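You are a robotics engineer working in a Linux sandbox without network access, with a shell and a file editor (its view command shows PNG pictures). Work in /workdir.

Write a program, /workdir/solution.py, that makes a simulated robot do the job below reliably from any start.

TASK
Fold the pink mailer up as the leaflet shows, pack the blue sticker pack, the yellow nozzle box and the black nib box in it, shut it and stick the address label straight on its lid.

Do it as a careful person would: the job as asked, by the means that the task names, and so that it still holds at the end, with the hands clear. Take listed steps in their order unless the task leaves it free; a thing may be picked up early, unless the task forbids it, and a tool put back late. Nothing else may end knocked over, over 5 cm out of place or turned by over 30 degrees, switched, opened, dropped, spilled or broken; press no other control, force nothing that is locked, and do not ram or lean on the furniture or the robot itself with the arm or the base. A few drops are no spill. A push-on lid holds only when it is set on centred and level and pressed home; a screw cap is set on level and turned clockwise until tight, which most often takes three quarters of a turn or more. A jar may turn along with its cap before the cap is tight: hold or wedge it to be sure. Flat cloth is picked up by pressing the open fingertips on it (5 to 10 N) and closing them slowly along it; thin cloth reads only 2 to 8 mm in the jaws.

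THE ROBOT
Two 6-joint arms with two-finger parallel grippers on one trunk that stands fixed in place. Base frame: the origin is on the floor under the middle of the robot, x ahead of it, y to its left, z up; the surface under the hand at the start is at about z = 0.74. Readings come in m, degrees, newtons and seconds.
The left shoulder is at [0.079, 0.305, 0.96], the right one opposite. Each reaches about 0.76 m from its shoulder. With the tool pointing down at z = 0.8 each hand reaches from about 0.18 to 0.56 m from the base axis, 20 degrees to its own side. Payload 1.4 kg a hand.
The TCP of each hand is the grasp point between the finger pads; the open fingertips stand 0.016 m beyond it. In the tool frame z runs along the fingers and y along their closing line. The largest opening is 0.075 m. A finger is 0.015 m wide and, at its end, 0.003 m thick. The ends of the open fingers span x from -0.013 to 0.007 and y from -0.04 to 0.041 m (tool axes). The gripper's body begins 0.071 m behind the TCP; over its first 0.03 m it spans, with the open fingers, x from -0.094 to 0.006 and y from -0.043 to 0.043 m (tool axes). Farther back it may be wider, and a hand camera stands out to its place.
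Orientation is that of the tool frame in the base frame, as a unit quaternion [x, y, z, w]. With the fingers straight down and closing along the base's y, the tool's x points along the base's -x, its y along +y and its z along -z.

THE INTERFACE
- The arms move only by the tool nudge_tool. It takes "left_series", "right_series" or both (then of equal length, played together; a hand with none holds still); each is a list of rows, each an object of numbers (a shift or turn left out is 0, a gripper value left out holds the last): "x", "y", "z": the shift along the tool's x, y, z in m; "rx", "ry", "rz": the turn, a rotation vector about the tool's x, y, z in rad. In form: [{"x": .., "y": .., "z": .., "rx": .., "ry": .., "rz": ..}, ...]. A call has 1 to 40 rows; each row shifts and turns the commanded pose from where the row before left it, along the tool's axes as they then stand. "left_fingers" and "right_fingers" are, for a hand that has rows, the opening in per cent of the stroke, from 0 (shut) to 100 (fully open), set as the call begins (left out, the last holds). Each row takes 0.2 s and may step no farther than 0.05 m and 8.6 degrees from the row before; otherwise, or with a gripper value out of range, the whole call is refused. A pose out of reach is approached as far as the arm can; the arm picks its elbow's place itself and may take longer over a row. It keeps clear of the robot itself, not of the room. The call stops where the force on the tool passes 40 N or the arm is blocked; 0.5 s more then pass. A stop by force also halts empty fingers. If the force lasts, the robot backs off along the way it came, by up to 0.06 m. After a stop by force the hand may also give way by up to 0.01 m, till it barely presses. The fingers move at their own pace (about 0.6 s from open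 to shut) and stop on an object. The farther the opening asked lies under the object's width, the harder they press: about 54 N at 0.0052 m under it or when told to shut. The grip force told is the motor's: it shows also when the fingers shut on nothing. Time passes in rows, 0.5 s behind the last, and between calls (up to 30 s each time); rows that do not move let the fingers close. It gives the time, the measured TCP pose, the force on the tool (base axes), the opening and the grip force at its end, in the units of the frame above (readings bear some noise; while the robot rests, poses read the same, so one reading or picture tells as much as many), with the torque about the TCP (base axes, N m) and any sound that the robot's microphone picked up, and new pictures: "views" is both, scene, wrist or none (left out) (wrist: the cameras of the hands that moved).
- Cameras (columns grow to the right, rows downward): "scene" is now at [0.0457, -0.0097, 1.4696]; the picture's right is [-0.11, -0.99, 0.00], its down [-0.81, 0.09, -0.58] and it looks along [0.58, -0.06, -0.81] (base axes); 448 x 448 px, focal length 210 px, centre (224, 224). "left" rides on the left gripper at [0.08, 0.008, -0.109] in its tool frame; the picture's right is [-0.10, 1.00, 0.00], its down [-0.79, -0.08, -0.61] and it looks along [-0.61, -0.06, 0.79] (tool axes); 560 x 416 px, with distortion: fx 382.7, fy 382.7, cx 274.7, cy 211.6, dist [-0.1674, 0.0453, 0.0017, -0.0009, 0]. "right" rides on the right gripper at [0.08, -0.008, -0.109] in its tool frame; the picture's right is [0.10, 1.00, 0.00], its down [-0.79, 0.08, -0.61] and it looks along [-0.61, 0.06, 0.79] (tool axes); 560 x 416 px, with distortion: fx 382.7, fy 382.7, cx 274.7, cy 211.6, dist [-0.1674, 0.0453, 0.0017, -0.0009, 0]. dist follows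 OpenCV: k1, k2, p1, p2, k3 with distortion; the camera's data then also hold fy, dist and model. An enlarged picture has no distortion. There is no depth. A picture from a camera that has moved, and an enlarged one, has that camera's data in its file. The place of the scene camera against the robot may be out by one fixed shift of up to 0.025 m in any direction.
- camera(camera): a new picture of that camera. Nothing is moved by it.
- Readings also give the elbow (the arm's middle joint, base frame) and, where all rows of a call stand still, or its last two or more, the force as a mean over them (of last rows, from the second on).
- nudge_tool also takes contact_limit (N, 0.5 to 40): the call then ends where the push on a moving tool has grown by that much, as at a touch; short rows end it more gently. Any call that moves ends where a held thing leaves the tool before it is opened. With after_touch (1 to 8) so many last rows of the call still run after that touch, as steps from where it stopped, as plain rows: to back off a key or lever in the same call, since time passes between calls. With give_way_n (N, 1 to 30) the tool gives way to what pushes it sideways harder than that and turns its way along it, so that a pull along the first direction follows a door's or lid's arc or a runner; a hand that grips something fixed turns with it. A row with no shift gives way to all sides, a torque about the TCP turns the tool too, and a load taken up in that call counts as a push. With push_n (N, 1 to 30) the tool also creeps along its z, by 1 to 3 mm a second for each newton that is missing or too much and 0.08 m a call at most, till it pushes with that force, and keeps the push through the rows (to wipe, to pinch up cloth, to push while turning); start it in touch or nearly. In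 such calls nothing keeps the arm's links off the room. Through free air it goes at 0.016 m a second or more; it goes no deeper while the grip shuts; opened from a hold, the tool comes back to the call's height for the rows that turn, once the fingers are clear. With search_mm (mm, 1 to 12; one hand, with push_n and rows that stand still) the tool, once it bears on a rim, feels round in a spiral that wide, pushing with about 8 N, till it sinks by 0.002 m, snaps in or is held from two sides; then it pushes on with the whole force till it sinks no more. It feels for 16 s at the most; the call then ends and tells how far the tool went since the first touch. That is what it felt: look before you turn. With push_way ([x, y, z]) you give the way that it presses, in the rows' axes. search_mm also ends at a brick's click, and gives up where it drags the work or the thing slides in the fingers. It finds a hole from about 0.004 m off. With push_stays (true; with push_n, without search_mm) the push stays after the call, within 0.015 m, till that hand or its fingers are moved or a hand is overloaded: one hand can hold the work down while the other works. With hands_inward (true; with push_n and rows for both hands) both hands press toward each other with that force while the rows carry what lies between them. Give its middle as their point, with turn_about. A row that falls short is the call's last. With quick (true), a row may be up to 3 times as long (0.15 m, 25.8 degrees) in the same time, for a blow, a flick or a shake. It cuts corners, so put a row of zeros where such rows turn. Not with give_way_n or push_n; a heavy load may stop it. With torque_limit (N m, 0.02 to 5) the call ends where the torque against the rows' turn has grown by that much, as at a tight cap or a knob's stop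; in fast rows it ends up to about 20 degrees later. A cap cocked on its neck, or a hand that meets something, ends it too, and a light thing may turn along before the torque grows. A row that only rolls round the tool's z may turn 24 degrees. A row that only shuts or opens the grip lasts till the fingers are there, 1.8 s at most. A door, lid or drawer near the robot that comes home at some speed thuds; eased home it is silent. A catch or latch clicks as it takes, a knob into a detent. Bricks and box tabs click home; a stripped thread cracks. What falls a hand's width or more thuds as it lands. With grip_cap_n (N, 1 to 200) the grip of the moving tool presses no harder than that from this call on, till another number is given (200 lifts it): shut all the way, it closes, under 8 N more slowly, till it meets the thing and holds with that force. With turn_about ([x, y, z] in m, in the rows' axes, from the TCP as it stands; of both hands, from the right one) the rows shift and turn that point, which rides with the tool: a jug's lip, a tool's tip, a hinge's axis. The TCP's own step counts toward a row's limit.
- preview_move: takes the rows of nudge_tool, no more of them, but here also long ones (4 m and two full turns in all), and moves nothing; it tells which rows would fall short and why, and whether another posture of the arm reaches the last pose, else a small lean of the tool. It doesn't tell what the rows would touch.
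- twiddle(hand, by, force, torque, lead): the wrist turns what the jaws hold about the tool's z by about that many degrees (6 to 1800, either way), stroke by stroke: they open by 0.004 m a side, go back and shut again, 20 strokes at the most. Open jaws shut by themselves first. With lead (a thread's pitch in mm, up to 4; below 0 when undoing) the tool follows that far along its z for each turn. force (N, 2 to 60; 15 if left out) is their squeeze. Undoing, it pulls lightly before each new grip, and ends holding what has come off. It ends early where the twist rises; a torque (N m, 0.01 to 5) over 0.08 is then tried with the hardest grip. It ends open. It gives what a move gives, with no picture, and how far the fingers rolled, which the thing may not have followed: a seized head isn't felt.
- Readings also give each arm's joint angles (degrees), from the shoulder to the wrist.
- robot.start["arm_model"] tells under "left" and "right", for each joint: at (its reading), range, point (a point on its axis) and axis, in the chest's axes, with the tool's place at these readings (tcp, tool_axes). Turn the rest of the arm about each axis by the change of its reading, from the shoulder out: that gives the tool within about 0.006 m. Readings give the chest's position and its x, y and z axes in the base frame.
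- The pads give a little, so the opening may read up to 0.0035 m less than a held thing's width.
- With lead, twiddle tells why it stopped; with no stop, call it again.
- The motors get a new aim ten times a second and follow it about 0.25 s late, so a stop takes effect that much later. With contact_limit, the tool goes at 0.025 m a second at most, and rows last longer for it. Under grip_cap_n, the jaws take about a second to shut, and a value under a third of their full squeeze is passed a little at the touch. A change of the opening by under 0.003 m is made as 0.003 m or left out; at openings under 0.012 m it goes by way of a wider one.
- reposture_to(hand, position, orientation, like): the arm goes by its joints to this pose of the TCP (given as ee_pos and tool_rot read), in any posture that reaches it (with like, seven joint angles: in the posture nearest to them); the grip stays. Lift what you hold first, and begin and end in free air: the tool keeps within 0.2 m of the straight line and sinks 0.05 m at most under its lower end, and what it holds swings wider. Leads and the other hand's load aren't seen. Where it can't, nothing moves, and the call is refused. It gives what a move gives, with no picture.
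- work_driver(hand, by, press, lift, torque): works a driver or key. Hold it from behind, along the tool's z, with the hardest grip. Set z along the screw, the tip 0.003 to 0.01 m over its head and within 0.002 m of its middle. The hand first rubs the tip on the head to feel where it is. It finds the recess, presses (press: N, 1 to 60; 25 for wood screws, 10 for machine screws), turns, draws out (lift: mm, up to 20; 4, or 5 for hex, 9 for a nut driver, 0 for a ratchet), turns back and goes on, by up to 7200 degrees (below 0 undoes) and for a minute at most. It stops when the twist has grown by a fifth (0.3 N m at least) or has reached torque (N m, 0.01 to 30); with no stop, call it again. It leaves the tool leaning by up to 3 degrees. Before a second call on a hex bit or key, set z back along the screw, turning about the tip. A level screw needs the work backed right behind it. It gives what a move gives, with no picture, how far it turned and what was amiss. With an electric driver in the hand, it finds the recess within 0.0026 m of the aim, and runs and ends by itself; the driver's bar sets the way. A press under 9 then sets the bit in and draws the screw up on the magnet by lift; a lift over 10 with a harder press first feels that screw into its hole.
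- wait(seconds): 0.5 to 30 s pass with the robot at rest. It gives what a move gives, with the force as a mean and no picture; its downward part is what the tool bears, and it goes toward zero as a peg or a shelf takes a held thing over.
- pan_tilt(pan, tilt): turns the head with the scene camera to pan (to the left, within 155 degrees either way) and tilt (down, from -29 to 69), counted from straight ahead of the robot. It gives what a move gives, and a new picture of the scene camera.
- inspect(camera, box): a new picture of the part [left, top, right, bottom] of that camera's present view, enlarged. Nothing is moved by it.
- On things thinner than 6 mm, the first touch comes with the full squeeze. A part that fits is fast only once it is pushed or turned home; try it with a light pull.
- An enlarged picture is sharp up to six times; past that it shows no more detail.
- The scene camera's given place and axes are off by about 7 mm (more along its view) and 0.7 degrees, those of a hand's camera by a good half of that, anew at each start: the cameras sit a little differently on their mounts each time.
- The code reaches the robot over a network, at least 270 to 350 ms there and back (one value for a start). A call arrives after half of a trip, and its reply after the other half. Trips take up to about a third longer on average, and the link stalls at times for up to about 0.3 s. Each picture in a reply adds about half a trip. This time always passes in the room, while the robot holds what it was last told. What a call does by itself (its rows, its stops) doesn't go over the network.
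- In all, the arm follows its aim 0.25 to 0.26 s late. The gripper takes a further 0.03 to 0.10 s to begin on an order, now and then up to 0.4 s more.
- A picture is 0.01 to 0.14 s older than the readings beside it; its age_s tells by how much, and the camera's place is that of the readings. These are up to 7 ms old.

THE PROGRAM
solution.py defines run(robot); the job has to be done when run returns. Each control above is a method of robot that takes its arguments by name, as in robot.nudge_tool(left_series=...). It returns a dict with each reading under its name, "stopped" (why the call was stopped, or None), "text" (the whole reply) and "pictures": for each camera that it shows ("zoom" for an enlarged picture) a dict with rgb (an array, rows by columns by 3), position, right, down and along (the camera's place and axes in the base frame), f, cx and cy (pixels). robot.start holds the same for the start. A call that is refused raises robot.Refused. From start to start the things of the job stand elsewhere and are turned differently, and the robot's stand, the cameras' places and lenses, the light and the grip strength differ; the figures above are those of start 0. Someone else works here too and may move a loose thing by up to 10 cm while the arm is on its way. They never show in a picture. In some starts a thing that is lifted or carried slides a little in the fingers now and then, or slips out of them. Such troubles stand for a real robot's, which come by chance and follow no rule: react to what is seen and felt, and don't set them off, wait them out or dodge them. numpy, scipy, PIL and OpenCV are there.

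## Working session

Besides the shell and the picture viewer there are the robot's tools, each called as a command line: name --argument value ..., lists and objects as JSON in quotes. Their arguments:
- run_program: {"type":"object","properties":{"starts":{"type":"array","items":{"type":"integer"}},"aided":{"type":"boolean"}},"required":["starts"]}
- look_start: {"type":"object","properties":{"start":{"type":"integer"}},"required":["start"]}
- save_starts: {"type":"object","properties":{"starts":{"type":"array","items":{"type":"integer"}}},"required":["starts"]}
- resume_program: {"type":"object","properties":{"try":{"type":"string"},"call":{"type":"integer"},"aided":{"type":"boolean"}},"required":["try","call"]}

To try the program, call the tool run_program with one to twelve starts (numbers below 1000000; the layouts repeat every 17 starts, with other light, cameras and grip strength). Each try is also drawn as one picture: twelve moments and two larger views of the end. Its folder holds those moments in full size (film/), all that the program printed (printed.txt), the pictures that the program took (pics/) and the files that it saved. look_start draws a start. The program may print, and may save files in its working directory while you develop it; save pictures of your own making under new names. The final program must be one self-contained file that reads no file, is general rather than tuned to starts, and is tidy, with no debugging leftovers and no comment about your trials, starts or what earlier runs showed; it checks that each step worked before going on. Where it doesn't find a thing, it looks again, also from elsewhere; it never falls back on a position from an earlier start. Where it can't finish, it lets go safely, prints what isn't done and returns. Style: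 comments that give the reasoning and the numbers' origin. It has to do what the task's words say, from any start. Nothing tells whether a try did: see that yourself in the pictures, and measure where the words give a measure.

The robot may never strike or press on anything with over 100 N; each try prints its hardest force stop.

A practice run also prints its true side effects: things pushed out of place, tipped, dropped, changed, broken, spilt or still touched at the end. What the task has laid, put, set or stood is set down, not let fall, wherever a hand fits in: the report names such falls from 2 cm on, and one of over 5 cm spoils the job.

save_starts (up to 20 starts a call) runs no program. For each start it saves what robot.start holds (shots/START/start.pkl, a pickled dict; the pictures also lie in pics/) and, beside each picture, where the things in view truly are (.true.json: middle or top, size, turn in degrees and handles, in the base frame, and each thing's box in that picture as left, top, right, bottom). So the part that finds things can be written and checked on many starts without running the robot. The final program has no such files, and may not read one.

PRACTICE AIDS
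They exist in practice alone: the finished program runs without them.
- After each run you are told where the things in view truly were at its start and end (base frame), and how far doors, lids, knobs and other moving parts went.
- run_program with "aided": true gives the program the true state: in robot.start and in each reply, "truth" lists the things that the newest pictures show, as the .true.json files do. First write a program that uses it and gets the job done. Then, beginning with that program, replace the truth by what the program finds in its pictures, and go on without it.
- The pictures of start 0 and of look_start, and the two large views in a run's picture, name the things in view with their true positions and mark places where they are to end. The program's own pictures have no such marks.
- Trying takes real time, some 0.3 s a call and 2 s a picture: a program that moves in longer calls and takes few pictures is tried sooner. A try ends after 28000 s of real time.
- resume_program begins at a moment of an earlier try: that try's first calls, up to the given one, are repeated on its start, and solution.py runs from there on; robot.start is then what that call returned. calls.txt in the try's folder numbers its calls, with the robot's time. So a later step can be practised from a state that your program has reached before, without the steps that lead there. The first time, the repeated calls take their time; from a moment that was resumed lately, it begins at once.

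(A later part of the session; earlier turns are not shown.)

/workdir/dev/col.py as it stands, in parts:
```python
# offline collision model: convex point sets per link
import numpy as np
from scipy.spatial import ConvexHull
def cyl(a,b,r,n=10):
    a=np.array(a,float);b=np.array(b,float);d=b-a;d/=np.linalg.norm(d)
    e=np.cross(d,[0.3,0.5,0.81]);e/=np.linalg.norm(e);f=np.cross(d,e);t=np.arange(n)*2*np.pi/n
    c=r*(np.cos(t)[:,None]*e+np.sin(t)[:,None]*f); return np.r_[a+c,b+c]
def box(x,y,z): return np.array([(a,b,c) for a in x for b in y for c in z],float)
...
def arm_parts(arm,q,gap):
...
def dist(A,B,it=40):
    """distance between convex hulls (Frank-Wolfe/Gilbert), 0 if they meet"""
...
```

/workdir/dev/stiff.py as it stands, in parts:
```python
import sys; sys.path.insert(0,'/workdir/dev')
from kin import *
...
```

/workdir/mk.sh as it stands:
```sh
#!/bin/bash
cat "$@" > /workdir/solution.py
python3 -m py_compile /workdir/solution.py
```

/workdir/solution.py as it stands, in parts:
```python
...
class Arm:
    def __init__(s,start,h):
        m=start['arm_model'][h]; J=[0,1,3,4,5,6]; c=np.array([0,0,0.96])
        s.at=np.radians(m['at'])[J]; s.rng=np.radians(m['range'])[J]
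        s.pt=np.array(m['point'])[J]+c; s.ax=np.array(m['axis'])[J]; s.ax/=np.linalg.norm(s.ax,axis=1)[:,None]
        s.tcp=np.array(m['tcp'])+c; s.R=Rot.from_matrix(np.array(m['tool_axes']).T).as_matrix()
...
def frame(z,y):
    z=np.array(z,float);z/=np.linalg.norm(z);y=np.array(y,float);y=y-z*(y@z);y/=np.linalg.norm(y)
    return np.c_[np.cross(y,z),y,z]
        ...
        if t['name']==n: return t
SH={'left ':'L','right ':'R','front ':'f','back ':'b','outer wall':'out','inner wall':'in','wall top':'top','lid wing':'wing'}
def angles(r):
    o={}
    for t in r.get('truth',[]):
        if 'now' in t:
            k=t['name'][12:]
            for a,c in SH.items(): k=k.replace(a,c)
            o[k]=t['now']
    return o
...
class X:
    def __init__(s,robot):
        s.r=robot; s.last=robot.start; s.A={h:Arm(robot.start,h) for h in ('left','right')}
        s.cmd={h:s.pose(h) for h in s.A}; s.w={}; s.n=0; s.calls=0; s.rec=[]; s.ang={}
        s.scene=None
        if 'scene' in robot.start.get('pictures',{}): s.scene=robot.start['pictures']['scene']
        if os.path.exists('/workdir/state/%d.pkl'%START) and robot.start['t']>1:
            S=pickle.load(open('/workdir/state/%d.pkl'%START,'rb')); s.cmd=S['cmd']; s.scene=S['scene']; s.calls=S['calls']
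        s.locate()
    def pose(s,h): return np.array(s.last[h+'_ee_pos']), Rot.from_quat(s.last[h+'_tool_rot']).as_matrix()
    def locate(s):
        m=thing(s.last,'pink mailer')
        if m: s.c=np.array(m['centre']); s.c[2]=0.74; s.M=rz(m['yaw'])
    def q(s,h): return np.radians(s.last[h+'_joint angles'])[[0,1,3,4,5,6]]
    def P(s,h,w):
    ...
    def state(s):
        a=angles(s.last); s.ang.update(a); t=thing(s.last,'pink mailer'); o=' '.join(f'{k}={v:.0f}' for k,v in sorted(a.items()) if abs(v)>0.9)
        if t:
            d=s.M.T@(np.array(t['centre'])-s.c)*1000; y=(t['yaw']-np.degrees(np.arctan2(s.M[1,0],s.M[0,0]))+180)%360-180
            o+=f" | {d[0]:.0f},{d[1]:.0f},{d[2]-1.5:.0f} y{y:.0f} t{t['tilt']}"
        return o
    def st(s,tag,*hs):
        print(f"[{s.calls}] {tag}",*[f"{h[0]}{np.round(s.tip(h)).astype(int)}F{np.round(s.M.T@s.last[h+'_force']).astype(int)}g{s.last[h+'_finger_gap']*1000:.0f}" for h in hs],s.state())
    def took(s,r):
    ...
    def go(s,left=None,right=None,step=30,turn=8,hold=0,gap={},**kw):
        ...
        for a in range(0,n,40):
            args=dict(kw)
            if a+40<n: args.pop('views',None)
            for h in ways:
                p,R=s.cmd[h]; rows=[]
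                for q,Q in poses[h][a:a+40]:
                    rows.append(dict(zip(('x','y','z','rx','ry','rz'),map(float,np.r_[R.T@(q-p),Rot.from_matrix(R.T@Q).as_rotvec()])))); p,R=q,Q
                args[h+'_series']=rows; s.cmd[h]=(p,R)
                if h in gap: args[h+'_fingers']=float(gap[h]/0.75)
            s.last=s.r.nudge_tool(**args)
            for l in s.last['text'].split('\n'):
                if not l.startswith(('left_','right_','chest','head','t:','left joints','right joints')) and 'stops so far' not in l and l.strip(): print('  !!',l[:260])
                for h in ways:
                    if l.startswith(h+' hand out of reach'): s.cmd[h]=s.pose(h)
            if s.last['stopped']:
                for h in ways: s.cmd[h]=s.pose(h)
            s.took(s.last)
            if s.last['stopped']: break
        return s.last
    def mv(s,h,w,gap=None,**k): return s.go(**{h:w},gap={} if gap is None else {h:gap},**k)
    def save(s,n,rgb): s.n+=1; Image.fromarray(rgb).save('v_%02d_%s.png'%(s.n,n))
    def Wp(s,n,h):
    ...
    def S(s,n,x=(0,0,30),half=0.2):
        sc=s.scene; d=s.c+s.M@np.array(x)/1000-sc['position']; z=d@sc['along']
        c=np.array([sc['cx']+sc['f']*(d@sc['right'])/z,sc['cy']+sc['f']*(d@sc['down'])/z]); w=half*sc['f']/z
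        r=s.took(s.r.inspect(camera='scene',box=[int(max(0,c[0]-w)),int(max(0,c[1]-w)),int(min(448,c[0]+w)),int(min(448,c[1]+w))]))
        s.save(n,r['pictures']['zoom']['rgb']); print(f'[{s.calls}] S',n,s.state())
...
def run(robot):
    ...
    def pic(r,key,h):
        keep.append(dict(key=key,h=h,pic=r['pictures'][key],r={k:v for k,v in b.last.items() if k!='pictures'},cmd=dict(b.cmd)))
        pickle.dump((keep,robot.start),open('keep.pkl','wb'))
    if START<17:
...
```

```bash
mkdir -p /workdir/src && cd /workdir && cat > src/a_motion.py <<'E'
import numpy as np
import cv2
from scipy.ndimage import map_coordinates
from scipy.optimize import least_squares
from scipy.spatial.transform import Rotation

# All lengths are in mm, angles in degrees and forces in N. The world frame is the base frame
# lowered to the table top. The box frame has its origin under the middle of the mailer's floor,
# U to the right along the front wall, V toward the lid and Z up.
U, V, Z = np.eye(3)
ZERO = np.zeros(3)
TABLE = np.array([0.0, 0.0, 740.0])
LEFT, RIGHT = -1, 1                     # a side is the sign of its U coordinate
NAME = {LEFT: "left", RIGHT: "right"}
TIP = np.array([0.0, 0.0, 16.0])        # the fingertips in the tool frame
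OPEN = 75.0


class Failed(Exception):
    """A step did not work and cannot be mended."""


def vec(*values):
    return np.array(values, float)


def sin(angle):
    return np.sin(np.radians(angle))


def cos(angle):
    return np.cos(np.radians(angle))


def wrap(angle, period=360.0):
    return (angle + period / 2) % period - period / 2


def cross(a, b):
    """The cross product along the last axis, several times quicker than numpy's for small arrays."""
    return a[..., [1, 2, 0]] * b[..., [2, 0, 1]] - a[..., [2, 0, 1]] * b[..., [1, 2, 0]]


def spin(rotvec):
    """The matrix of a rotation vector in radians."""
    return cv2.Rodrigues(np.asarray(rotvec, float))[0]


def turn(axis, angle):
    return spin(np.radians(angle) * np.asarray(axis, float) / np.linalg.norm(axis))


def unspin(matrix):
    return Rotation.from_matrix(matrix).as_rotvec()


def tool(camera, *leans):
    """Fingers down with the hand camera toward `camera`; each (way, angle) tips the wrist that way."""
    rot = np.column_stack([camera, cross(-Z, camera), -Z])
    for way, angle in leans:
        rot = turn(cross(Z, way), angle) @ rot
    return rot


def finger(rot, way, gap):
    """The inner edge, in the tool frame, of the tip of the finger that lies toward `way`."""
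    return TIP + np.sign(rot[:, 1] @ way) * gap / 2 * V


class Frame:
    """A place and a turn on the table. Yaw 0 is square to the robot, with V pointing ahead."""

    def __init__(self, x, y, yaw):
        self.origin, self.yaw = vec(x, y, 0), yaw
        self.rot = turn(Z, yaw - 90)

    def world(self, points):
        return np.asarray(points) @ self.rot.T + self.origin

    def local(self, points):
        return (np.asarray(points) - self.origin) @ self.rot

    def pose(self, place, rot, force=ZERO, point=TIP):
        return Pose(self.world(place), self.rot @ rot, self.rot @ force, point)


class Pose:
    """The tool's `point` at `place`, turned by `rot` and pushing with `force`, in the world frame."""

    def __init__(self, place, rot, force=ZERO, point=TIP):
        self.place, self.rot, self.force, self.point = place, rot, force, point

    def at(self, point):
        return self.place + self.rot @ (point - self.point)

    def moved(self, shift=ZERO, force=ZERO):
        return Pose(self.place + shift, self.rot, force, self.point)

    def toward(self, other, share):
        start = self.at(other.point)
        return Pose(start + share * (other.place - start),
                    spin(share * unspin(other.rot @ self.rot.T)) @ self.rot,
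                    self.force + share * (other.force - self.force), other.point)


class Arm:
    """One arm: its kinematics, how it truly stands against its readings, and its last command."""

    JOINTS = [0, 1, 3, 4, 5, 6]         # the third of the seven listed joints is fixed
    # N mm per radian, measured by pressing on the table. Commanding the deflection that a force
    # causes lets a soft arm push with a known force and keep its fingertip in place.
    STIFFNESS = 1000 * vec(270, 430, 270, 18, 18, 11)

    def __init__(self, start, side):
        self.name = NAME[side]
        model = start["arm_model"][self.name]
        chest, axes = 1000 * np.array(start["chest position"]) - TABLE, np.array(start["chest axes"])
        self.home = np.radians(model["at"])[self.JOINTS]
        self.low, self.high = np.radians(model["range"])[self.JOINTS].T
        self.points = 1000 * np.array(model["point"])[self.JOINTS] @ axes + chest
        self.axes = np.array(model["axis"])[self.JOINTS] @ axes
        self.axes /= np.linalg.norm(self.axes, axis=1, keepdims=True)
        self.tcp = 1000 * np.array(model["tcp"]) @ axes + chest
        self.rot = spin(unspin((np.array(model["tool_axes"]) @ axes).T))
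        self.offsets = np.zeros(6)      # true joint angles less the read ones
        self.shift = np.zeros(3)        # true place of the shoulder less the modelled one
        self.mount = np.zeros(6)        # the hand camera's error on its mount: shift, rotation vector
        self.read(start)
        self.rebase()

    def read(self, reply):
        self.joints = np.radians(reply[self.name + "_joint angles"])[self.JOINTS]
        self.reading = (1000 * np.array(reply[self.name + "_ee_pos"]) - TABLE,
                        Rotation.from_quat(reply[self.name + "_tool_rot"]).as_matrix())
        self.gap = 1000 * reply[self.name + "_finger_gap"]
        self.force = np.array(reply[self.name + "_force"])

    def rebase(self):
        """After a stop the robot's command is the pose that it has reached."""
        self.command, self.aim, self.seed = self.reading, self.here(), self.joints + self.offsets

    def chain(self, joints):
        """The TCP, the tool's rotation, and a point and the axis of each joint."""
        rot, shift, points, axes = np.eye(3), ZERO, np.empty((6, 3)), np.empty((6, 3))
        for i in range(6):
            points[i], axes[i] = rot @ self.points[i] + shift, rot @ self.axes[i]
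            step = spin(axes[i] * (joints[i] - self.home[i]))
            rot, shift = step @ rot, step @ (shift - points[i]) + points[i]
        return rot @ self.tcp + shift, rot @ self.rot, points, axes

    def true_pose(self, joints, reading):
        """The read pose, corrected by what the joint offsets do to the model."""
        place, rot = self.chain(joints)[:2]
        true_place, true_rot = self.chain(joints + self.offsets)[:2]
        return reading[0] + true_place - place + self.shift, true_rot @ rot.T @ reading[1]

    def here(self, point=TIP):
        place, rot = self.true_pose(self.joints, self.reading)
        return Pose(place + rot @ point, rot, ZERO, point)

    def solve(self, pose, seed=None, margin=1.0):
        """True joint angles for a pose, `margin` degrees inside their limits, and the miss in mm."""
        joints = self.seed if seed is None else seed
        target, room = pose.at(ZERO) - self.shift, np.radians(margin)
        for _ in range(40):
            place, rot, points, axes = self.chain(joints)
            error = np.r_[target - place, 200 * unspin(pose.rot @ rot.T)]
            if np.linalg.norm(error) < 0.02:
                break
            jacobian = np.r_[cross(axes, place - points).T, 200 * axes.T]
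            step = jacobian.T @ np.linalg.solve(jacobian @ jacobian.T + 50 * np.eye(6), error)
            joints = np.clip(joints + step / max(1, np.abs(step).max() / 0.4),
                             self.low + self.offsets + room, self.high + self.offsets - room)
        return joints, np.linalg.norm(error)

    def order(self, pose):
        """The pose to command, in the robot's own terms, so that the tool truly gets to `pose`."""
        self.seed, self.miss = self.solve(pose)
        points, axes = self.chain(self.seed)[2:]
        bend = cross(axes, pose.place - self.shift - points) @ pose.force / self.STIFFNESS
        return self.chain(np.clip(self.seed - self.offsets + bend, self.low + 0.01, self.high - 0.01))[:2]


class Rig:
    """Both arms and the cameras, moved through lists of poses."""

    def __init__(self, robot):
        self.robot = robot
        self.arm = {side: Arm(robot.start, side) for side in NAME}
        self.reply = robot.start
        self.heard = ""

    def take(self, reply):
        self.reply = reply
        self.heard += reply["text"]
        for arm in self.arm.values():
            arm.read(reply)
        return reply

    def rows(self, ways, step):
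        """Commands for each hand along its way; the hands reach their n-th poses together."""
        commands = {side: [self.arm[side].command] for side in ways}
        for i in range(max(map(len, ways.values()))):
            legs = {side: (self.arm[side].aim, way[min(i, len(way) - 1)]) for side, way in ways.items()}
            count = 1
            for a, b in legs.values():
                length = max(np.linalg.norm(b.at(p) - a.at(p)) for p in (ZERO, b.point))
                angle = np.degrees(np.linalg.norm(unspin(b.rot @ a.rot.T)))
                # Forces are ramped by 5 N a row, so that the arm does not ring.
                count = max(count, length / step, angle / 7.5, np.linalg.norm(b.force - a.force) / 5)
            count = int(np.ceil(count - 1e-6))
            for k in range(1, count + 1):
                for side, (a, b) in legs.items():
                    commands[side].append(self.arm[side].order(a.toward(b, k / count)))
                    self.arm[side].aim = b
        rows = {side: [] for side in ways}
        for k in range(len(commands[side]) - 1):
            legs = {side: (*c[k], c[k + 1][0] - c[k][0], unspin(c[k][1].T @ c[k + 1][1]))
                    for side, c in commands.items()}
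            # A row may step 50 mm and 8.6 degrees (0.15 rad) at most.
            parts = int(max(max(np.linalg.norm(d) / 49, np.linalg.norm(w) / 0.147)
                            for _, _, d, w in legs.values())) + 1
            for side, (_, rot, shift, twist) in legs.items():
                for j in range(parts):
                    local = (rot @ spin(twist * j / parts)).T @ shift / 1000
                    rows[side].append(np.r_[local, twist] / parts)
        return rows

    def go(self, ways, step=45.0, gaps=None, hold=0, views=None, **options):
        """Move along `ways` (side: a pose or a list of them) at `step` mm a row, then rest `hold` rows.

        `gaps` (side: opening) are set as the move begins. Returns whether the move ran to its end.
        """
        ways = {side: way if isinstance(way, list) else [way] for side, way in ways.items()}
        rows = {side: r + [np.zeros(6)] * hold for side, r in self.rows(ways, step).items()}
        total = len(next(iter(rows.values())))
        for first in range(0, total, 40):
            call = dict(options, views=views) if views and first + 40 >= total else dict(options)
            for side, series in rows.items():
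                arm, series = self.arm[side], series[first:first + 40]
                call[arm.name + "_series"] = [dict(zip(("x", "y", "z", "rx", "ry", "rz"), map(float, row)))
                                              for row in series]
                if gaps and side in gaps:
                    call[arm.name + "_fingers"] = float(np.clip(100 * gaps[side] / OPEN, 0, 100))
                for row in series:
                    place, rot = arm.command
                    arm.command = place + rot @ (1000 * row[:3]), rot @ spin(row[3:])
            reply = self.take(self.robot.nudge_tool(**call))
            short = [side for side in rows if reply["stopped"] or NAME[side] + " hand out of reach" in reply["text"]]
            for side in short:
                self.arm[side].rebase()
            if short:
                return False
        return True

    def move(self, side, way, step=45.0, gap=None, **options):
        return self.go({side: way}, step, None if gap is None else {side: gap}, **options)

    def grip(self, side, gap, hold=3, **options):
        """Set the opening without moving. Returns the opening reached."""
        self.move(side, self.arm[side].aim, gap=gap, hold=hold, **options)
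        return self.arm[side].gap
E
cat > src/b_mailer.py <<'E'


# The blank's die line, measured in pictures: for each panel its parent, its crease (a point and the
# way in which the panel runs out from it) and its outline. Side panels are given for the right side.
CARD = 3.0
MIDDLE_PANELS = {
    "floor": (None, None, None, [(-103, -64), (103, -64), (103, 64), (-103, 64)]),
    "front": ("floor", (0, -64), (0, -1), [(-100, -135), (100, -135), (100, -64), (-100, -64)]),
    "back": ("floor", (0, 64), (0, 1), [(-100, 64), (100, 64), (100, 135), (-100, 135)]),
    "lid": ("back", (0, 135), (0, 1), [(-92.5, 135), (92.5, 135), (92.5, 260), (-92.5, 260)]),
    "tuck": ("lid", (0, 260), (0, 1), [(-87.7, 260), (87.7, 260), (87.7, 305.5), (82, 319.6), (67.7, 325.5),
                                       (-67.7, 325.5), (-82, 319.6), (-87.7, 305.5)]),
}
SIDE_PANELS = {
    "front ear": ("front", (100, 0), (1, 0), [(100, -134), (135, -131), (159.5, -117), (159.5, -66), (100, -66)]),
    "back ear": ("back", (100, 0), (1, 0), [(100, 66), (159.5, 66), (159.5, 117), (135, 131), (100, 134)]),
    "outer": ("floor", (103, 0), (1, 0), [(103, -65), (174.3, -65), (174.3, 65), (103, 65)]),
    "top": ("outer", (174.3, 0), (1, 0), [(174.3, -61), (181, -61), (181, 61), (174.3, 61)]),
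    "inner": ("top", (181, 0), (1, 0), [(181, -61), (249.4, -58), (249.4, 58), (181, 61)]),
    "wing": ("lid", (92.5, 0), (1, 0), [(92.5, 136), (112, 141), (130, 154), (144, 171), (154.5, 190),
                                        (154.5, 232), (92.5, 253)]),
}


def panel_table():
    """Panels by name, or by (name, side): parent, crease point, crease axis, outline."""
    table = {}
    for side, panels in ((None, MIDDLE_PANELS), (LEFT, SIDE_PANELS), (RIGHT, SIDE_PANELS)):
        mirror = vec(side or 1, 1, 1)
        for name, (parent, point, way, outline) in panels.items():
            corners = np.column_stack([outline, np.zeros(len(outline))]) * mirror
            crease = (vec(*point, CARD / 2) * mirror, cross(vec(*way, 0) * mirror, Z)) if parent else (None, None)
            table[(name, side) if side else name] = ((parent, side) if parent in SIDE_PANELS else parent,
                                                     *crease, corners[::side or 1])
    return table


PANELS = panel_table()


def fold(angles):
    """Rotation and shift of each panel in the box frame when the creases stand at `angles`."""
    placed = {"floor": (np.eye(3), ZERO)}
    for key, (parent, point, axis, _) in PANELS.items():
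        if parent:
            rot, shift = placed[parent]
            bend = turn(axis, angles.get(key, 0.0))
            placed[key] = rot @ bend, shift + rot @ (point - bend @ point)
    return placed


def slabs(angles):
    """The corners of each panel's two faces in the box frame."""
    return {key: np.r_[PANELS[key][3], PANELS[key][3] + CARD * Z] @ rot.T + shift
            for key, (rot, shift) in fold(angles).items()}
E
cat > dev/dbg.py <<'E'


# ---------------- development only ----------------
import os, pickle, builtins, sys
from PIL import Image
np.set_printoptions(precision=1, suppress=True, linewidth=200)
MOCK = os.environ.get('MOCK')
START = int(MOCK) if MOCK else int(os.getcwd().split('start')[-1].split('_')[0])
VAR = START // 17
_log = sys.stdout if MOCK else open('log.txt', 'w')
def print(*a, **k): _log.write(' '.join(str(x) for x in a) + '\n'); _log.flush()
PRIOR = {LEFT: ([0, -.65, .65, -2.1, 1.7, -4.35], [-8, -7, -2.2]), RIGHT: ([.2, -1.1, .7, -2.05, 1.8, 0], [-8.3, 2.5, -3.7])}
SH = {'left ': 'L', 'right ': 'R', 'front ': 'f', 'back ': 'b', 'outer wall': 'o', 'inner wall': 'i', 'wall top': 't', 'lid wing': 'w', 'wall': 'W', 'ear': 'e'}
def thing(r, n):
    for t in r.get('truth', []):
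        if t['name'] == n: return t
def truth_frame(r):
    t = thing(r, 'pink mailer')
    return Frame(t['centre'][0] * 1000, t['centre'][1] * 1000, t['yaw'] + 90) if t else None
class Spy:
    """wraps the robot: counts calls, logs odd replies, keeps pictures"""
    def __init__(s, robot): s.r = robot; s.start = robot.start; s.Refused = robot.Refused; s.n = 0; s.pics = []; s.last = robot.start; s.rig = None; s.ang = {}; s.tag = ''
    def __getattr__(s, name):
        def f(**k):
            r = getattr(s.r, name)(**k); s.n += 1; s.last = {**s.last, **r}
            for l in r['text'].split('\n'):
                if l.strip() and not l.startswith(('left_', 'right_', 'chest', 'head', 't:', 'left joints', 'right joints')) and 'stops so far' not in l and name not in ('inspect', 'camera', 'preview_move', 'pan_tilt'): print('  !!', s.n, l[:170])
            for key, p in r.get('pictures', {}).items():
                if not MOCK:
                    s.pics.append(dict(n=s.n, key=key, pic=p, tag=s.tag, r={a: b for a, b in s.last.items() if a not in ('pictures', 'arm_model')}))
            return r
        return f
    def dump(s):
        if not MOCK: pickle.dump((s.pics, s.start), open('keep.pkl', 'wb'))
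class Dbg:
    def setup(s, spy):
        s.spy = spy; s.prev = {}; s.k = 0
    def use_prior(s):
        for side, a in s.rig.arm.items():
            a.offsets = np.radians(PRIOR[side][0]); a.shift = vec(*PRIOR[side][1]); a.rebase()
    def relocate(s):
        f = truth_frame(s.spy.last)
        if f and not MOCK: s.box = f
    def st(s, tag, *sides):
        if MOCK: s.spy.r.report(tag); return
        a = {}
        for t in s.spy.last.get('truth', []):
            if 'now' in t:
                k = t['name'][12:]
                for x, y in SH.items(): k = k.replace(x, y)
                a[k] = t['now']
        o = ' '.join(f'{k}={v:.0f}' for k, v in sorted(a.items()) if abs(v - s.prev.get(k, 0)) > 1.4); s.prev.update({k: v for k, v in a.items() if abs(v - s.prev.get(k, 0)) > 1.4})
        f = truth_frame(s.spy.last); t = thing(s.spy.last, 'pink mailer')
        if f:
            d = s.box.local(f.origin); y = f.yaw - s.box.yaw
            if np.linalg.norm(d) > 1.5 or abs(y) > 1 or t['tilt'] > 1: o += f" |{d[0]:.0f},{d[1]:.0f} y{y:.0f} t{t['tilt']}"
        hs = []
        for side in sides:
            arm = s.rig.arm[side]; p = s.box.local(arm.here(arm.aim.point).place); F = s.box.rot.T @ arm.force
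            hs.append(f"{NAME[side][0]}({p[0]:.0f},{p[1]:.0f},{p[2]:.1f})F({F[0]:.0f},{F[1]:.0f},{F[2]:.0f})g{arm.gap:.0f}")
        print(f'[{s.spy.n}] {tag}', *hs, o)
    def hint(s, angles):
        if MOCK: s.spy.r.angles.update(angles); s.spy.r.job = s
    def shot(s, tag, x=(0, 0, 40), half=230):
        if MOCK: return
        sc = s.scene0; d = (s.box.world(x) + TABLE) / 1000 - sc['position']; z = d @ sc['along']
        c = np.array([sc['cx'] + sc['f'] * (d @ sc['right']) / z, sc['cy'] + sc['f'] * (d @ sc['down']) / z]); w = half / 1000 * sc['f'] / z
        s.spy.tag = tag
        r = s.spy.inspect(camera='scene', box=[int(max(0, c[0] - w)), int(max(0, c[1] - w)), int(min(448, c[0] + w)), int(min(448, c[1] + w))])
        s.k += 1; Image.fromarray(r['pictures']['zoom']['rgb']).save('v_%02d_%s.png' % (s.k, tag))
    def wshot(s, tag, side):
        if MOCK: return
        s.spy.tag = tag; r = s.spy.camera(camera=NAME[side])
        s.k += 1; Image.fromarray(r['pictures'][NAME[side]]['rgb']).save('v_%02d_%s.png' % (s.k, tag))
    def mark(s, name):
        """store the state for resume_program"""
        if MOCK: return
        d = {k: v for k, v in s.__dict__.items() if k not in ('rig', 'spy', 'robot', 'eyes')}
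        e = {k: v for k, v in s.eyes.__dict__.items() if k not in ('rig', 'robot')} if hasattr(s, 'eyes') else {}
        os.makedirs('/workdir/state', exist_ok=True)
        pickle.dump((d, s.rig.arm, e, s.spy.n, name), open('/workdir/state/%d_%.1f.pkl' % (START, s.spy.last['t']), 'wb'))
        print(f'== {name}: call {s.spy.n} t={s.spy.last["t"]:.0f}'); s.spy.dump()
    def restore(s):
        t = s.spy.start['t']
        if MOCK or t < 1: return None
        c = [(abs(float(f.split('_')[1][:-4]) - t), -os.path.getmtime('/workdir/state/' + f), f) for f in os.listdir('/workdir/state') if f.startswith('%d_' % START)]
        d, arms, e, n, name = pickle.load(open('/workdir/state/' + min(c)[2], 'rb'))
        s.__dict__.update(d); s.rig.arm.update(arms); s.spy.n = n; s.rig.take(s.spy.start)
        if e: s.eyes.__dict__.update(e)
        print('resumed after', name, min(c)[0]); return name
E
cat > dev/mock.py <<'E'
# offline check of solution.py: reach, joint margins, hand-hand / hand-mailer / table distances
import sys,os,pickle,numpy as np
sys.path.insert(0,'/workdir/dev'); sys.path.insert(0,'/workdir')
os.environ['MOCK']=sys.argv[1]
import solution as S, col
from scipy.spatial.transform import Rotation as Rot
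class FK:
    def __init__(s,a): s.a=a
    def fk(s,q,full): p,R,P,A=s.a.chain(q); return (p+s.a.shift)/1000,R,(P+s.a.shift)/1000,A
TRUNK=[col.cyl((0,0,-700),(0,0,700),55),col.box((-60,30),(-300,300),(100,200))]
class Mock:
    class Refused(Exception): pass
    def __init__(s):
        s.start=pickle.load(open(f'/workdir/shots/{int(sys.argv[1])%17}/start.pkl','rb')); s.start['truth']=[]; s.angles={}; s.job=None; s.last=dict(s.start,pictures={},text=''); s.reset(); s.t=0; s.gap={-1:75,1:75}; s.buf=[]
    def reset(s): s.m={}
    def note(s,k,v,w):
        if v<s.m.get(k,(1e9,))[0]: s.m[k]=(v,w)
    def nudge_tool(s,**k):
        rig=s.job.rig; cur=dict(getattr(s,'q',{sd:a.seed for sd,a in rig.arm.items()})); n=0
        for sd,a in rig.arm.items():
            if a.name+'_fingers' in k: s.gap[sd]=k[a.name+'_fingers']*.75
            n=max(n,len(k.get(a.name+'_series',[])))
        s.t+=0.2*n+0.85; moving={b[0] for b in s.buf}
        sl={n:s.job.box.world(v) for n,v in S.slabs(s.angles).items()}
        for i,(sd,q,miss) in enumerate(s.buf):
            cur[sd]=q; a=rig.arm[sd]; qq=q-a.offsets; mg=np.degrees(np.minimum(qq-a.low,a.high-qq)); s.note('joint',mg.min(),f'{a.name[0]}{mg.argmin()+1}'); s.note('-miss',-miss,a.name[0])
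            if (i+1)%len(moving): continue
            P={d:col.arm_parts(FK(rig.arm[d]),cur[d],s.gap[d]) for d in cur}
            def near(k,A,B,lab):
                for x,u in A.items():
                    for y,v in B.items():
                        if (np.maximum(u.min(0)-v.max(0),v.min(0)-u.max(0))).max()<30: s.note(k,col.dist(u,v),f'{lab}{x}/{y}')
            near('arms',P[-1],P[1],'')
            for d in moving:
                big={x:v for x,v in P[d].items() if x[0]!='f' or x=='fore'}; h=S.NAME[d][0]+':'
                near('card',big,sl,h); near('plates',{x:v for x,v in P[d].items() if x in('f+b','f-b')},sl,h)
                near('trunk',{x:v for x,v in P[d].items() if x!='upper'},dict(enumerate(TRUNK)),h)
                for x,v in P[d].items():
                    if x not in('f+a','f-a'): s.note('table',v[:,2].min(),h+x)
        s.buf=[]; s.q=cur
        for sd,a in rig.arm.items():
            q=cur[sd]-a.offsets; p,R=a.chain(q)[:2]; s.last[a.name+'_ee_pos']=(p+S.TABLE)/1000; s.last[a.name+'_tool_rot']=Rot.from_matrix(R).as_quat()
            s.last[a.name+'_joint angles']=np.insert(np.degrees(q),2,0); s.last[a.name+'_finger_gap']=max(s.gap[sd],2.5)/1000
        s.last['t']=s.t; return dict(s.last)
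    def wait(s,seconds): s.t+=seconds; return dict(s.last)
    def report(s,tag):
        lim={'joint':5,'-miss':-.5,'arms':25,'card':10,'plates':1,'trunk':25,'table':8}
        o=[f'{k}={v:.0f}({w})' for k,(v,w) in s.m.items() if v<lim[k]]
        if o: print(' ',tag,*o)
        s.reset()
M=Mock(); order=S.Arm.order
def spy(self,pose):
    r=order(self,pose); M.buf.append((-1 if self.name=='left' else 1,self.seed,self.miss)); return r
S.Arm.order=spy
if len(sys.argv)>2: S.MOCK_BOX=[float(x) for x in sys.argv[2].split(',')]
S.run(M); print('time',round(M.t))
E
sed -i 's/^import numpy as np$/import numpy as np/' dev/col.py; cat mk.sh
```

```text
#!/bin/bash
cat "$@" > /workdir/solution.py
python3 -m py_compile /workdir/solution.py
```

```bash
cd /workdir && cat > src/d_fold.py <<'E'


class Hands:
    """Moves that all steps share. Places are in the box frame."""

    def at(self, place, rot, force=ZERO, point=TIP):
        return self.box.pose(vec(*place), rot, force, point)

    def felt(self, side):
        """Where the point that the hand was last aimed by has got to."""
        arm = self.rig.arm[side]
        return self.box.local(arm.here(arm.aim.point).place)

    def way_to(self, side, pose, height):
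        """Straight up to `height`, across and down to `pose`."""
        now = self.rig.arm[side].aim
        rise = [p.moved(max(0.0, height - p.at(TIP)[2]) * Z) for p in (now, pose)]
        return rise + [pose]

    def hop(self, poses, height, gaps=None, **options):
        return self.rig.go({side: self.way_to(side, pose, height) for side, pose in poses.items()},
                           gaps=gaps, **options)

    def unload(self, side):
        """End a push before the hand leaves, or its sprung-back arm would drag the card."""
        return self.rig.move(side, self.rig.arm[side].aim.moved())

    def press(self, side, place, rot, force, height):
        """Hold the card down with the shut fingertips."""
        self.hop({side: self.at((*place, 14), rot)}, height, {side: 0})
        self.rig.move(side, [self.at((*place, CARD), rot), self.at((*place, CARD), rot, -force * Z)], 6)


class Folding(Hands):
    """Steps 2 to 5 of the leaflet."""

    def lift_edge(self, side, edge, inward, length, rot, push, top, gap):
        """Raise a flat flap by friction: a fingertip is pushed against its edge and led along its arc."""
        edge, point = vec(*edge, 0), finger(rot, -inward, gap)
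        self.rig.move(side, self.at(edge - 10 * inward + 15 * Z, rot, ZERO, point), gap=gap)
        self.rig.move(side, self.at(edge - 10 * inward, rot, -6 * Z, point), 5, hold=1)
        table = self.felt(side)[2] * Z
        self.st('touch', side) #dbg
        self.rig.move(side, [self.at(edge - 8 * inward + table, rot, inward - Z, point),
                             self.at(edge + 4 * inward + table, rot, 4 * inward - 1.5 * Z, point),
                             self.at(edge + 4 * inward + table, rot, 6 * inward - 2 * Z, point)], 3, hold=1)
        self.st('edge', side) #dbg
        start = self.felt(side) * (U + V) + table
        holder = self.rig.arm[-side].aim

        def arc(angle):
            radial, up = cos(angle) * inward - sin(angle) * Z, sin(angle) * inward + cos(angle) * Z
            return {side: self.at(start + length * (inward - radial), rot,
                                  push * radial + min(angle / 5, push / 4) * up - Z, point),
                    -side: holder.moved(force=holder.force - max(0, push - 7) * cos(angle) * self.box.rot @ inward)}
        for angles in ([0], [3, 6, 9, 12], [15, 18, 22, 26], range(32, top + 1, 6)):
            self.rig.go({s: [arc(a)[s] for a in angles] for s in NAME})
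            self.st(angles[-1], side, -side) #dbg
            if np.linalg.norm(self.felt(side) - self.box.local(arc(angles[-1])[side].place)) > 18:
                break
        else:
            angles = None
        self.rig.go({side: self.rig.arm[side].aim.moved(self.box.rot @ (5 * Z - 25 * inward)), -side: holder}, 10)
        return angles is None

    def fold_flat(self, side, crease, inward, length, rot, radius, hold):
        """Push a half raised flap over until it lies on the card: only then does it rest upright."""
        crease = vec(*crease, CARD)

        def on_arc(angle):
            return self.at(crease + radius * (sin(angle) * Z - cos(angle) * inward), rot)
        self.rig.move(side, [self.at(crease - (length + 14) * inward + length * Z, rot),
                             self.at(crease - (length + 10) * inward + 9 * Z, rot)], 25, gap=0)
        self.st('before', side) #dbg
        self.rig.move(side, [on_arc(a) for a in range(20, 170, 12)]
                      + [self.at(crease + radius * inward + 4 * Z, rot, -8 * Z)], 12, hold=hold)
        self.st('flat', side, -side) #dbg
        self.rig.move(side, [on_arc(a) for a in (150, 120, 90)] + [self.at(crease - 30 * inward + radius * Z, rot),
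                                                                     self.at(crease - 30 * inward + 95 * Z, rot)], 25)
        self.st('rest', side) #dbg

    def square_blank(self, target):
        """Two fingertips on the side walls slide and turn the blank."""
        way = turn(Z, -wrap(self.box.yaw - target.yaw) / 2) @ U
        rot = {s: target.rot @ tool(-V, (s * U, 12), (-V, 8)) for s in NAME}
        self.hop({s: Pose(self.box.world(s * 135 * way + 14 * Z), rot[s]) for s in NAME}, 150, {LEFT: 0, RIGHT: 0})
        shares = np.linspace(0, 1, 6)
        frames = [Frame(*(self.box.origin + k * (target.origin - self.box.origin))[:2],
                        self.box.yaw + k * wrap(target.yaw - self.box.yaw)) for k in shares]
        spots = {s: [f.world(s * 135 * way + CARD * Z) for f in frames] for s in NAME}
        drag = {s: (p[-1] - p[0]) / max(10, np.linalg.norm(p[-1] - p[0])) for s, p in spots.items()}
        self.rig.go({s: [Pose(p[0], rot[s]), Pose(p[0], rot[s], -9 * Z)] for s, p in spots.items()}, 6)
        self.rig.go({s: [Pose(q, rot[s], 2.5 * drag[s] - 9 * Z) for q in p[1:]]
                     + [Pose(p[-1], rot[s], -9 * Z), Pose(p[-1], rot[s]), Pose(p[-1] + 30 * Z, rot[s])]
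                     for s, p in spots.items()}, 12)
        self.box = target

    def crease_back_ear(self, side):
        out = side * U
        rot = tool(-V, (out, 12), (-V, 5))
        self.rig.go({-side: self.way_to(-side, self.at((-side * 75, 85, 14), tool(-V, (-out, 25), (-V, 12))), 100),
                     side: self.way_to(side, self.at((side * 160, 92, 40), rot), 100)}, gaps={side: 40, -side: 0})
        self.press(-side, (-side * 75, 85), tool(-V, (-out, 25), (-V, 12)), 24, 0)
        self.st('hold', -side) #dbg
        if not self.lift_edge(side, (side * 159.5, 92), -out, 60, rot, 9, 62, 40):
            raise Failed("the back ear did not lift")
        self.fold_flat(side, (side * 100, 92), -out, 60, tool(-V, (out, 12), (-V, 10)), 40, 0)
        self.hint({('back ear', side): 95}) #dbg
        self.unload(-side)

    def fold_front(self, side, push, tilt):
        out = side * U
        rot = tool(out, (-V, tilt))
        hold = tool(-out, (-out, 35))
        self.rig.go({-side: self.way_to(-side, self.at((0, 15, 14), hold), 100),
                     side: self.way_to(side, self.at((side * 30, -130, 40), rot), 100)}, gaps={side: 40, -side: 0})
        self.press(-side, (0, 15), hold, 26, 0)
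        self.st('hold', -side) #dbg
        if not self.lift_edge(side, (side * 30, -135), V, 71, rot, push, 56, 40):
            raise Failed("the front wall did not lift")
        self.unload(-side)
        self.press(-side, (-side * 50, 30), hold, 26, 14)
        self.fold_flat(side, (side * 75, -64), V, 71, tool(out, (out, 25)), 48, 0)
        self.hint({'front': 92}) #dbg
        self.unload(-side)

    def sweep(self, side, crease, along, inward, rot, radius, gap, squeeze, hold):
        """Fold a flap flat in the air. It runs out `along` from the crease and is to turn `inward`."""
        point = finger(rot, inward, gap)
        arc = [self.at(crease + radius * (cos(a) * along + sin(a) * inward), rot, ZERO, point)
               for a in range(-20, 161, 15)]
        self.rig.move(side, arc, 12)
        self.st('swept', side, -side) #dbg
        self.rig.move(side, self.at(crease - radius * along + 2 * inward, rot), 5, gap=0, hold=hold, grip_cap_n=squeeze)
        self.st('clamped', side, -side) #dbg

    def fold_front_ear(self, side):
        out = side * U
        rot, hold = tool(out, (out, 30)), tool(-out, (-out, 25))
        self.rig.go({-side: self.way_to(-side, self.at((-side * 45, -64, 48), hold), 110),
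                     side: self.way_to(side, self.at((side * 136, -82, 42), rot, ZERO, finger(rot, V, 52)), 110)},
                    gaps={side: 52, -side: 50})
        self.rig.grip(-side, 0, grip_cap_n=40)
        self.st('wall held', -side) #dbg
        self.sweep(side, vec(side * 100, -64, 42), out, V, rot, 36, 52, 12, 2)
        self.rig.move(side, self.at((side * 64, -62, 42), rot), gap=52, hold=2)
        self.rig.move(side, [self.at((side * 64, -62, 100), rot)], 20)
        self.rig.grip(-side, 50)
        self.hint({('front ear', side): 95}) #dbg
        self.st('ear', side) #dbg

    def raise_side(self, side):
        out = side * U
        rot, hold = tool(-V, (out, 12)), tool(-V, (-out, 25))
        self.rig.go({-side: self.way_to(-side, self.at((-side * 15, 5, 14), hold), 130),
                     side: self.way_to(side, self.at((side * 250, 0, 40), rot), 130)}, gaps={side: 40, -side: 0})
        self.press(-side, (-side * 15, 5), hold, 24, 0)
        self.st('hold', -side) #dbg
        if not self.lift_edge(side, (side * 249.4, 0), -out, 72, rot, 9, 62, 40):
            raise Failed("the side wall did not lift")
        rot = tool(-V, (out, 25))
        self.rig.move(side, [self.at((side * 258, 0, 60), rot), self.at((side * 252, 0, 10), rot)], 25, gap=0)
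        self.st('before', side) #dbg
        self.rig.move(side, [self.at((side * (103 + 118 * cos(a)), 0, 118 * sin(a)), rot) for a in range(10, 61, 10)], 15)
        self.st(60, side, -side) #dbg
        self.rig.move(side, [self.at((side * (103 + 118 * cos(a)), 0, 118 * sin(a)), rot) for a in range(70, 101, 10)]
                      + [self.at((side * 62, 0, 100), rot)], 15)
        self.st(110, side, -side) #dbg
        self.rig.move(side, [self.at((side * 110, 0, 118), rot), self.at((side * 170, 0, 105), rot),
                             self.at((side * 200, 0, 105), rot), self.at((side * 200, 0, 160), rot)], 25)
        self.hint({('outer', side): 40, ('top', side): 10, ('inner', side): 35}) #dbg
        self.st('rest', side) #dbg
        self.unload(-side)

    def raise_back(self, side):
        """Pinch the back ear, swing the wall up by it and keep holding the box by it."""
        out = side * U
        hold = tool(-V, (-out, 20), (-V, 10))

        def on_ear(angle, force=ZERO):
            return self.at((side * 98, 64 + 43 * cos(angle) - 32 * sin(angle), 1.5 + 43 * sin(angle) + 32 * cos(angle)),
                           tool(-V, (-V, 8 + 0.3 * angle)), force)
        self.rig.go({-side: self.way_to(-side, self.at((-side * 45, 15, 14), hold), 150),
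                     side: self.way_to(side, on_ear(0), 150)}, gaps={side: 40, -side: 0})
        self.press(-side, (-side * 45, 15), hold, 24, 0)
        self.rig.grip(side, 0, grip_cap_n=12)
        self.st('ear held', side, -side) #dbg
        for first in (0, 30): 
            self.rig.move(side, [on_ear(a) for a in range(first + 6, first + 31, 6)])
            self.hint({'back': first + 30}) #dbg
            self.st(first + 30, side, -side) #dbg
        self.unload(-side)
        self.rig.move(-side, self.at((-side * 45, -10, 14), hold))
        self.press(-side, (-side * 45, -10), hold, 15, 0)
        self.rig.move(side, [on_ear(a) for a in (66, 72, 78, 83, 88)])
        self.rig.grip(side, 0, grip_cap_n=200)
        self.rig.move(side, on_ear(88, -4 * Z))
        self.hint({'back': 88}) #dbg
        self.st('up', side, -side) #dbg
        self.unload(-side)

    def roll_side(self, side):
        out, v = side * U, -20

        def rot(tilt):
            return tool(-V, (-V, 18), (out, tilt))

        def inner(a, z, tilt, gap=70):
            return self.at((side * (103 - a), v, z), rot(tilt), ZERO, finger(rot(tilt), -out, gap))

        def outer(tilt, gap):
            return self.at((side * 104.5, v, 28), rot(tilt), ZERO, finger(rot(tilt), out, gap))
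        self.hop({side: inner(-95, 95, 25)}, 160, {side: 70})
        self.st('ready', side, -side) #dbg
        self.hint({(k, side): 90 for k in ('outer', 'top', 'inner')}) #dbg
        self.rig.move(side, [inner(-45, 108, 35), inner(0, 118, 45), inner(25, 112, 45)], 15)
        self.st('up', side, -side) #dbg
        self.rig.move(side, [inner(42, 98, 45), inner(49, 78, 45)], 10)
        self.st('L', side, -side) #dbg
        self.shot('L') #dbg
        for tilt, gap in ((35, 62), (24, 46), (12, 27), (0, 0)):
            self.rig.move(side, outer(tilt, max(gap, 10)), gap=gap, hold=1, grip_cap_n=20)
            self.st(tilt, side, -side) #dbg
        self.rig.grip(side, 0, grip_cap_n=200)
        self.st('squeezed', side, -side) #dbg
        self.shot('rolled') #dbg
E
cat > dev/x1.py <<'E'
TARGET={0:(360,-20),5:(370,-90),7:(390,-110),9:(390,-100),10:(375,0),12:(365,20),14:(395,0),11:(375,50),3:(360,-50),16:(360,-120)}
class Job(Folding,Dbg):
    def __init__(s,robot):
        spy=Spy(robot); s.setup(spy); s.rig=Rig(spy); s.scene0=robot.start.get('pictures',{}).get('scene'); s.hint({})
    def steps(s):
        push,tilt=[(13,10),(17,10),(14,3),(14,20)][VAR%4]
        def a():
            s.use_prior(); T=Frame(*(MOCK_BOX if MOCK else TARGET[START%17]),0); s.box=T; s.relocate()
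            s.square_blank(T); s.st('dragged',LEFT,RIGHT)
        def sides():
            s.raise_side(LEFT); s.relocate(); s.raise_side(RIGHT)
        def second():
            s.rig.grip(RIGHT,40); s.st('let go',LEFT,RIGHT); s.roll_side(RIGHT)
            s.rig.go({d:s.rig.arm[d].aim for d in NAME},gaps={LEFT:40,RIGHT:40},hold=3); s.rig.go({d:s.rig.arm[d].aim.moved(100*Z) for d in NAME})
        return [('drag',a),('front',lambda:s.fold_front(LEFT,push,tilt)),('bearL',lambda:s.crease_back_ear(LEFT)),('bearR',lambda:s.crease_back_ear(RIGHT)),
            ('fearL',lambda:s.fold_front_ear(LEFT)),('fearR',lambda:s.fold_front_ear(RIGHT)),('sides',sides),('back',lambda:s.raise_back(RIGHT)),('rollL',lambda:s.roll_side(LEFT)),('rollR',second)]
def run(robot):
    j=Job(robot); done=j.restore()
    try:
        for name,f in j.steps():
            if done:
                if name==done: done=None
                continue
            if MOCK: print(name)
            f(); j.relocate(); j.mark(name)
    except Failed as e: print('FAILED',e)
    j.shot('end'); j.spy.dump()
E
./mk.sh src/a_motion.py src/b_mailer.py dev/dbg.py src/d_fold.py dev/x1.py && time python3 dev/mock.py 7 375,-50
```

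```text
drag
front
  hold arms=18(f+b/plate)
  26 arms=17(m5/fore)
  56 arms=0(m5/fore)
  before arms=0(m5/fore)
bearL
bearR
  hold plates=0(l:f+b/('back ear', -1))
  0 plates=0(l:f+b/('back ear', -1))
  12 plates=0(l:f+b/('back ear', -1))
  26 plates=0(l:f+b/('back ear', -1))
  62 plates=0(l:f+b/('back ear', -1))
  before plates=0(l:f+b/('back ear', -1))
fearL
  wall held plates=0(l:f+b/('back ear', -1))
  swept arms=8(f+b/f-b)
  clamped arms=5(f+b/f-b) plates=0(l:f+b/front)
  ear arms=12(f-b/f+b)
fearR
  wall held arms=6(f-b/f+b) plates=0(l:f+b/front)
  swept arms=8(f+b/f-b)
  clamped arms=5(f+b/f-b) plates=0(r:f-b/front)
  ear arms=12(f-b/f+b)
sides
  hold arms=10(f+b/f-b) card=2(r:plate/('back ear', 1))
  0 card=2(r:plate/('back ear', 1))
  12 card=2(r:plate/('back ear', 1))
  26 card=2(r:plate/('back ear', 1))
  62 card=2(r:plate/('back ear', 1))
  before card=2(r:plate/('back ear', 1))
  hold card=2(l:plate/('back ear', -1))
  0 card=2(l:plate/('back ear', -1))
  12 card=2(l:plate/('back ear', -1))
  26 card=2(l:plate/('back ear', -1))
  62 card=2(l:plate/('back ear', -1))
  before card=2(l:plate/('back ear', -1))
back
  ear held card=2(l:plate/('back ear', -1)) plates=0(r:f+b/('back ear', 1))
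  up card=3(l:plate/('back ear', -1)) plates=0(l:f+b/('back ear', -1))
rollL
  ready card=0(l:plate/lid) plates=0(l:f+b/back)
  0 plates=0(l:f+b/('front ear', -1))
  squeezed plates=0(l:f+b/('front ear', -1))
rollR
  let go card=5(r:plate/('wing', 1)) plates=0(r:f+b/lid)
  ready card=7(r:plate/tuck) plates=0(r:f+b/lid)
  0 card=9(r:m5/tuck) plates=0(r:f+b/('front ear', 1))
  squeezed card=9(r:m5/tuck) plates=0(r:f+b/('front ear', 1))
time 265
real	0m7.218s
user	0m6.975s
sys	0m0.149s
```

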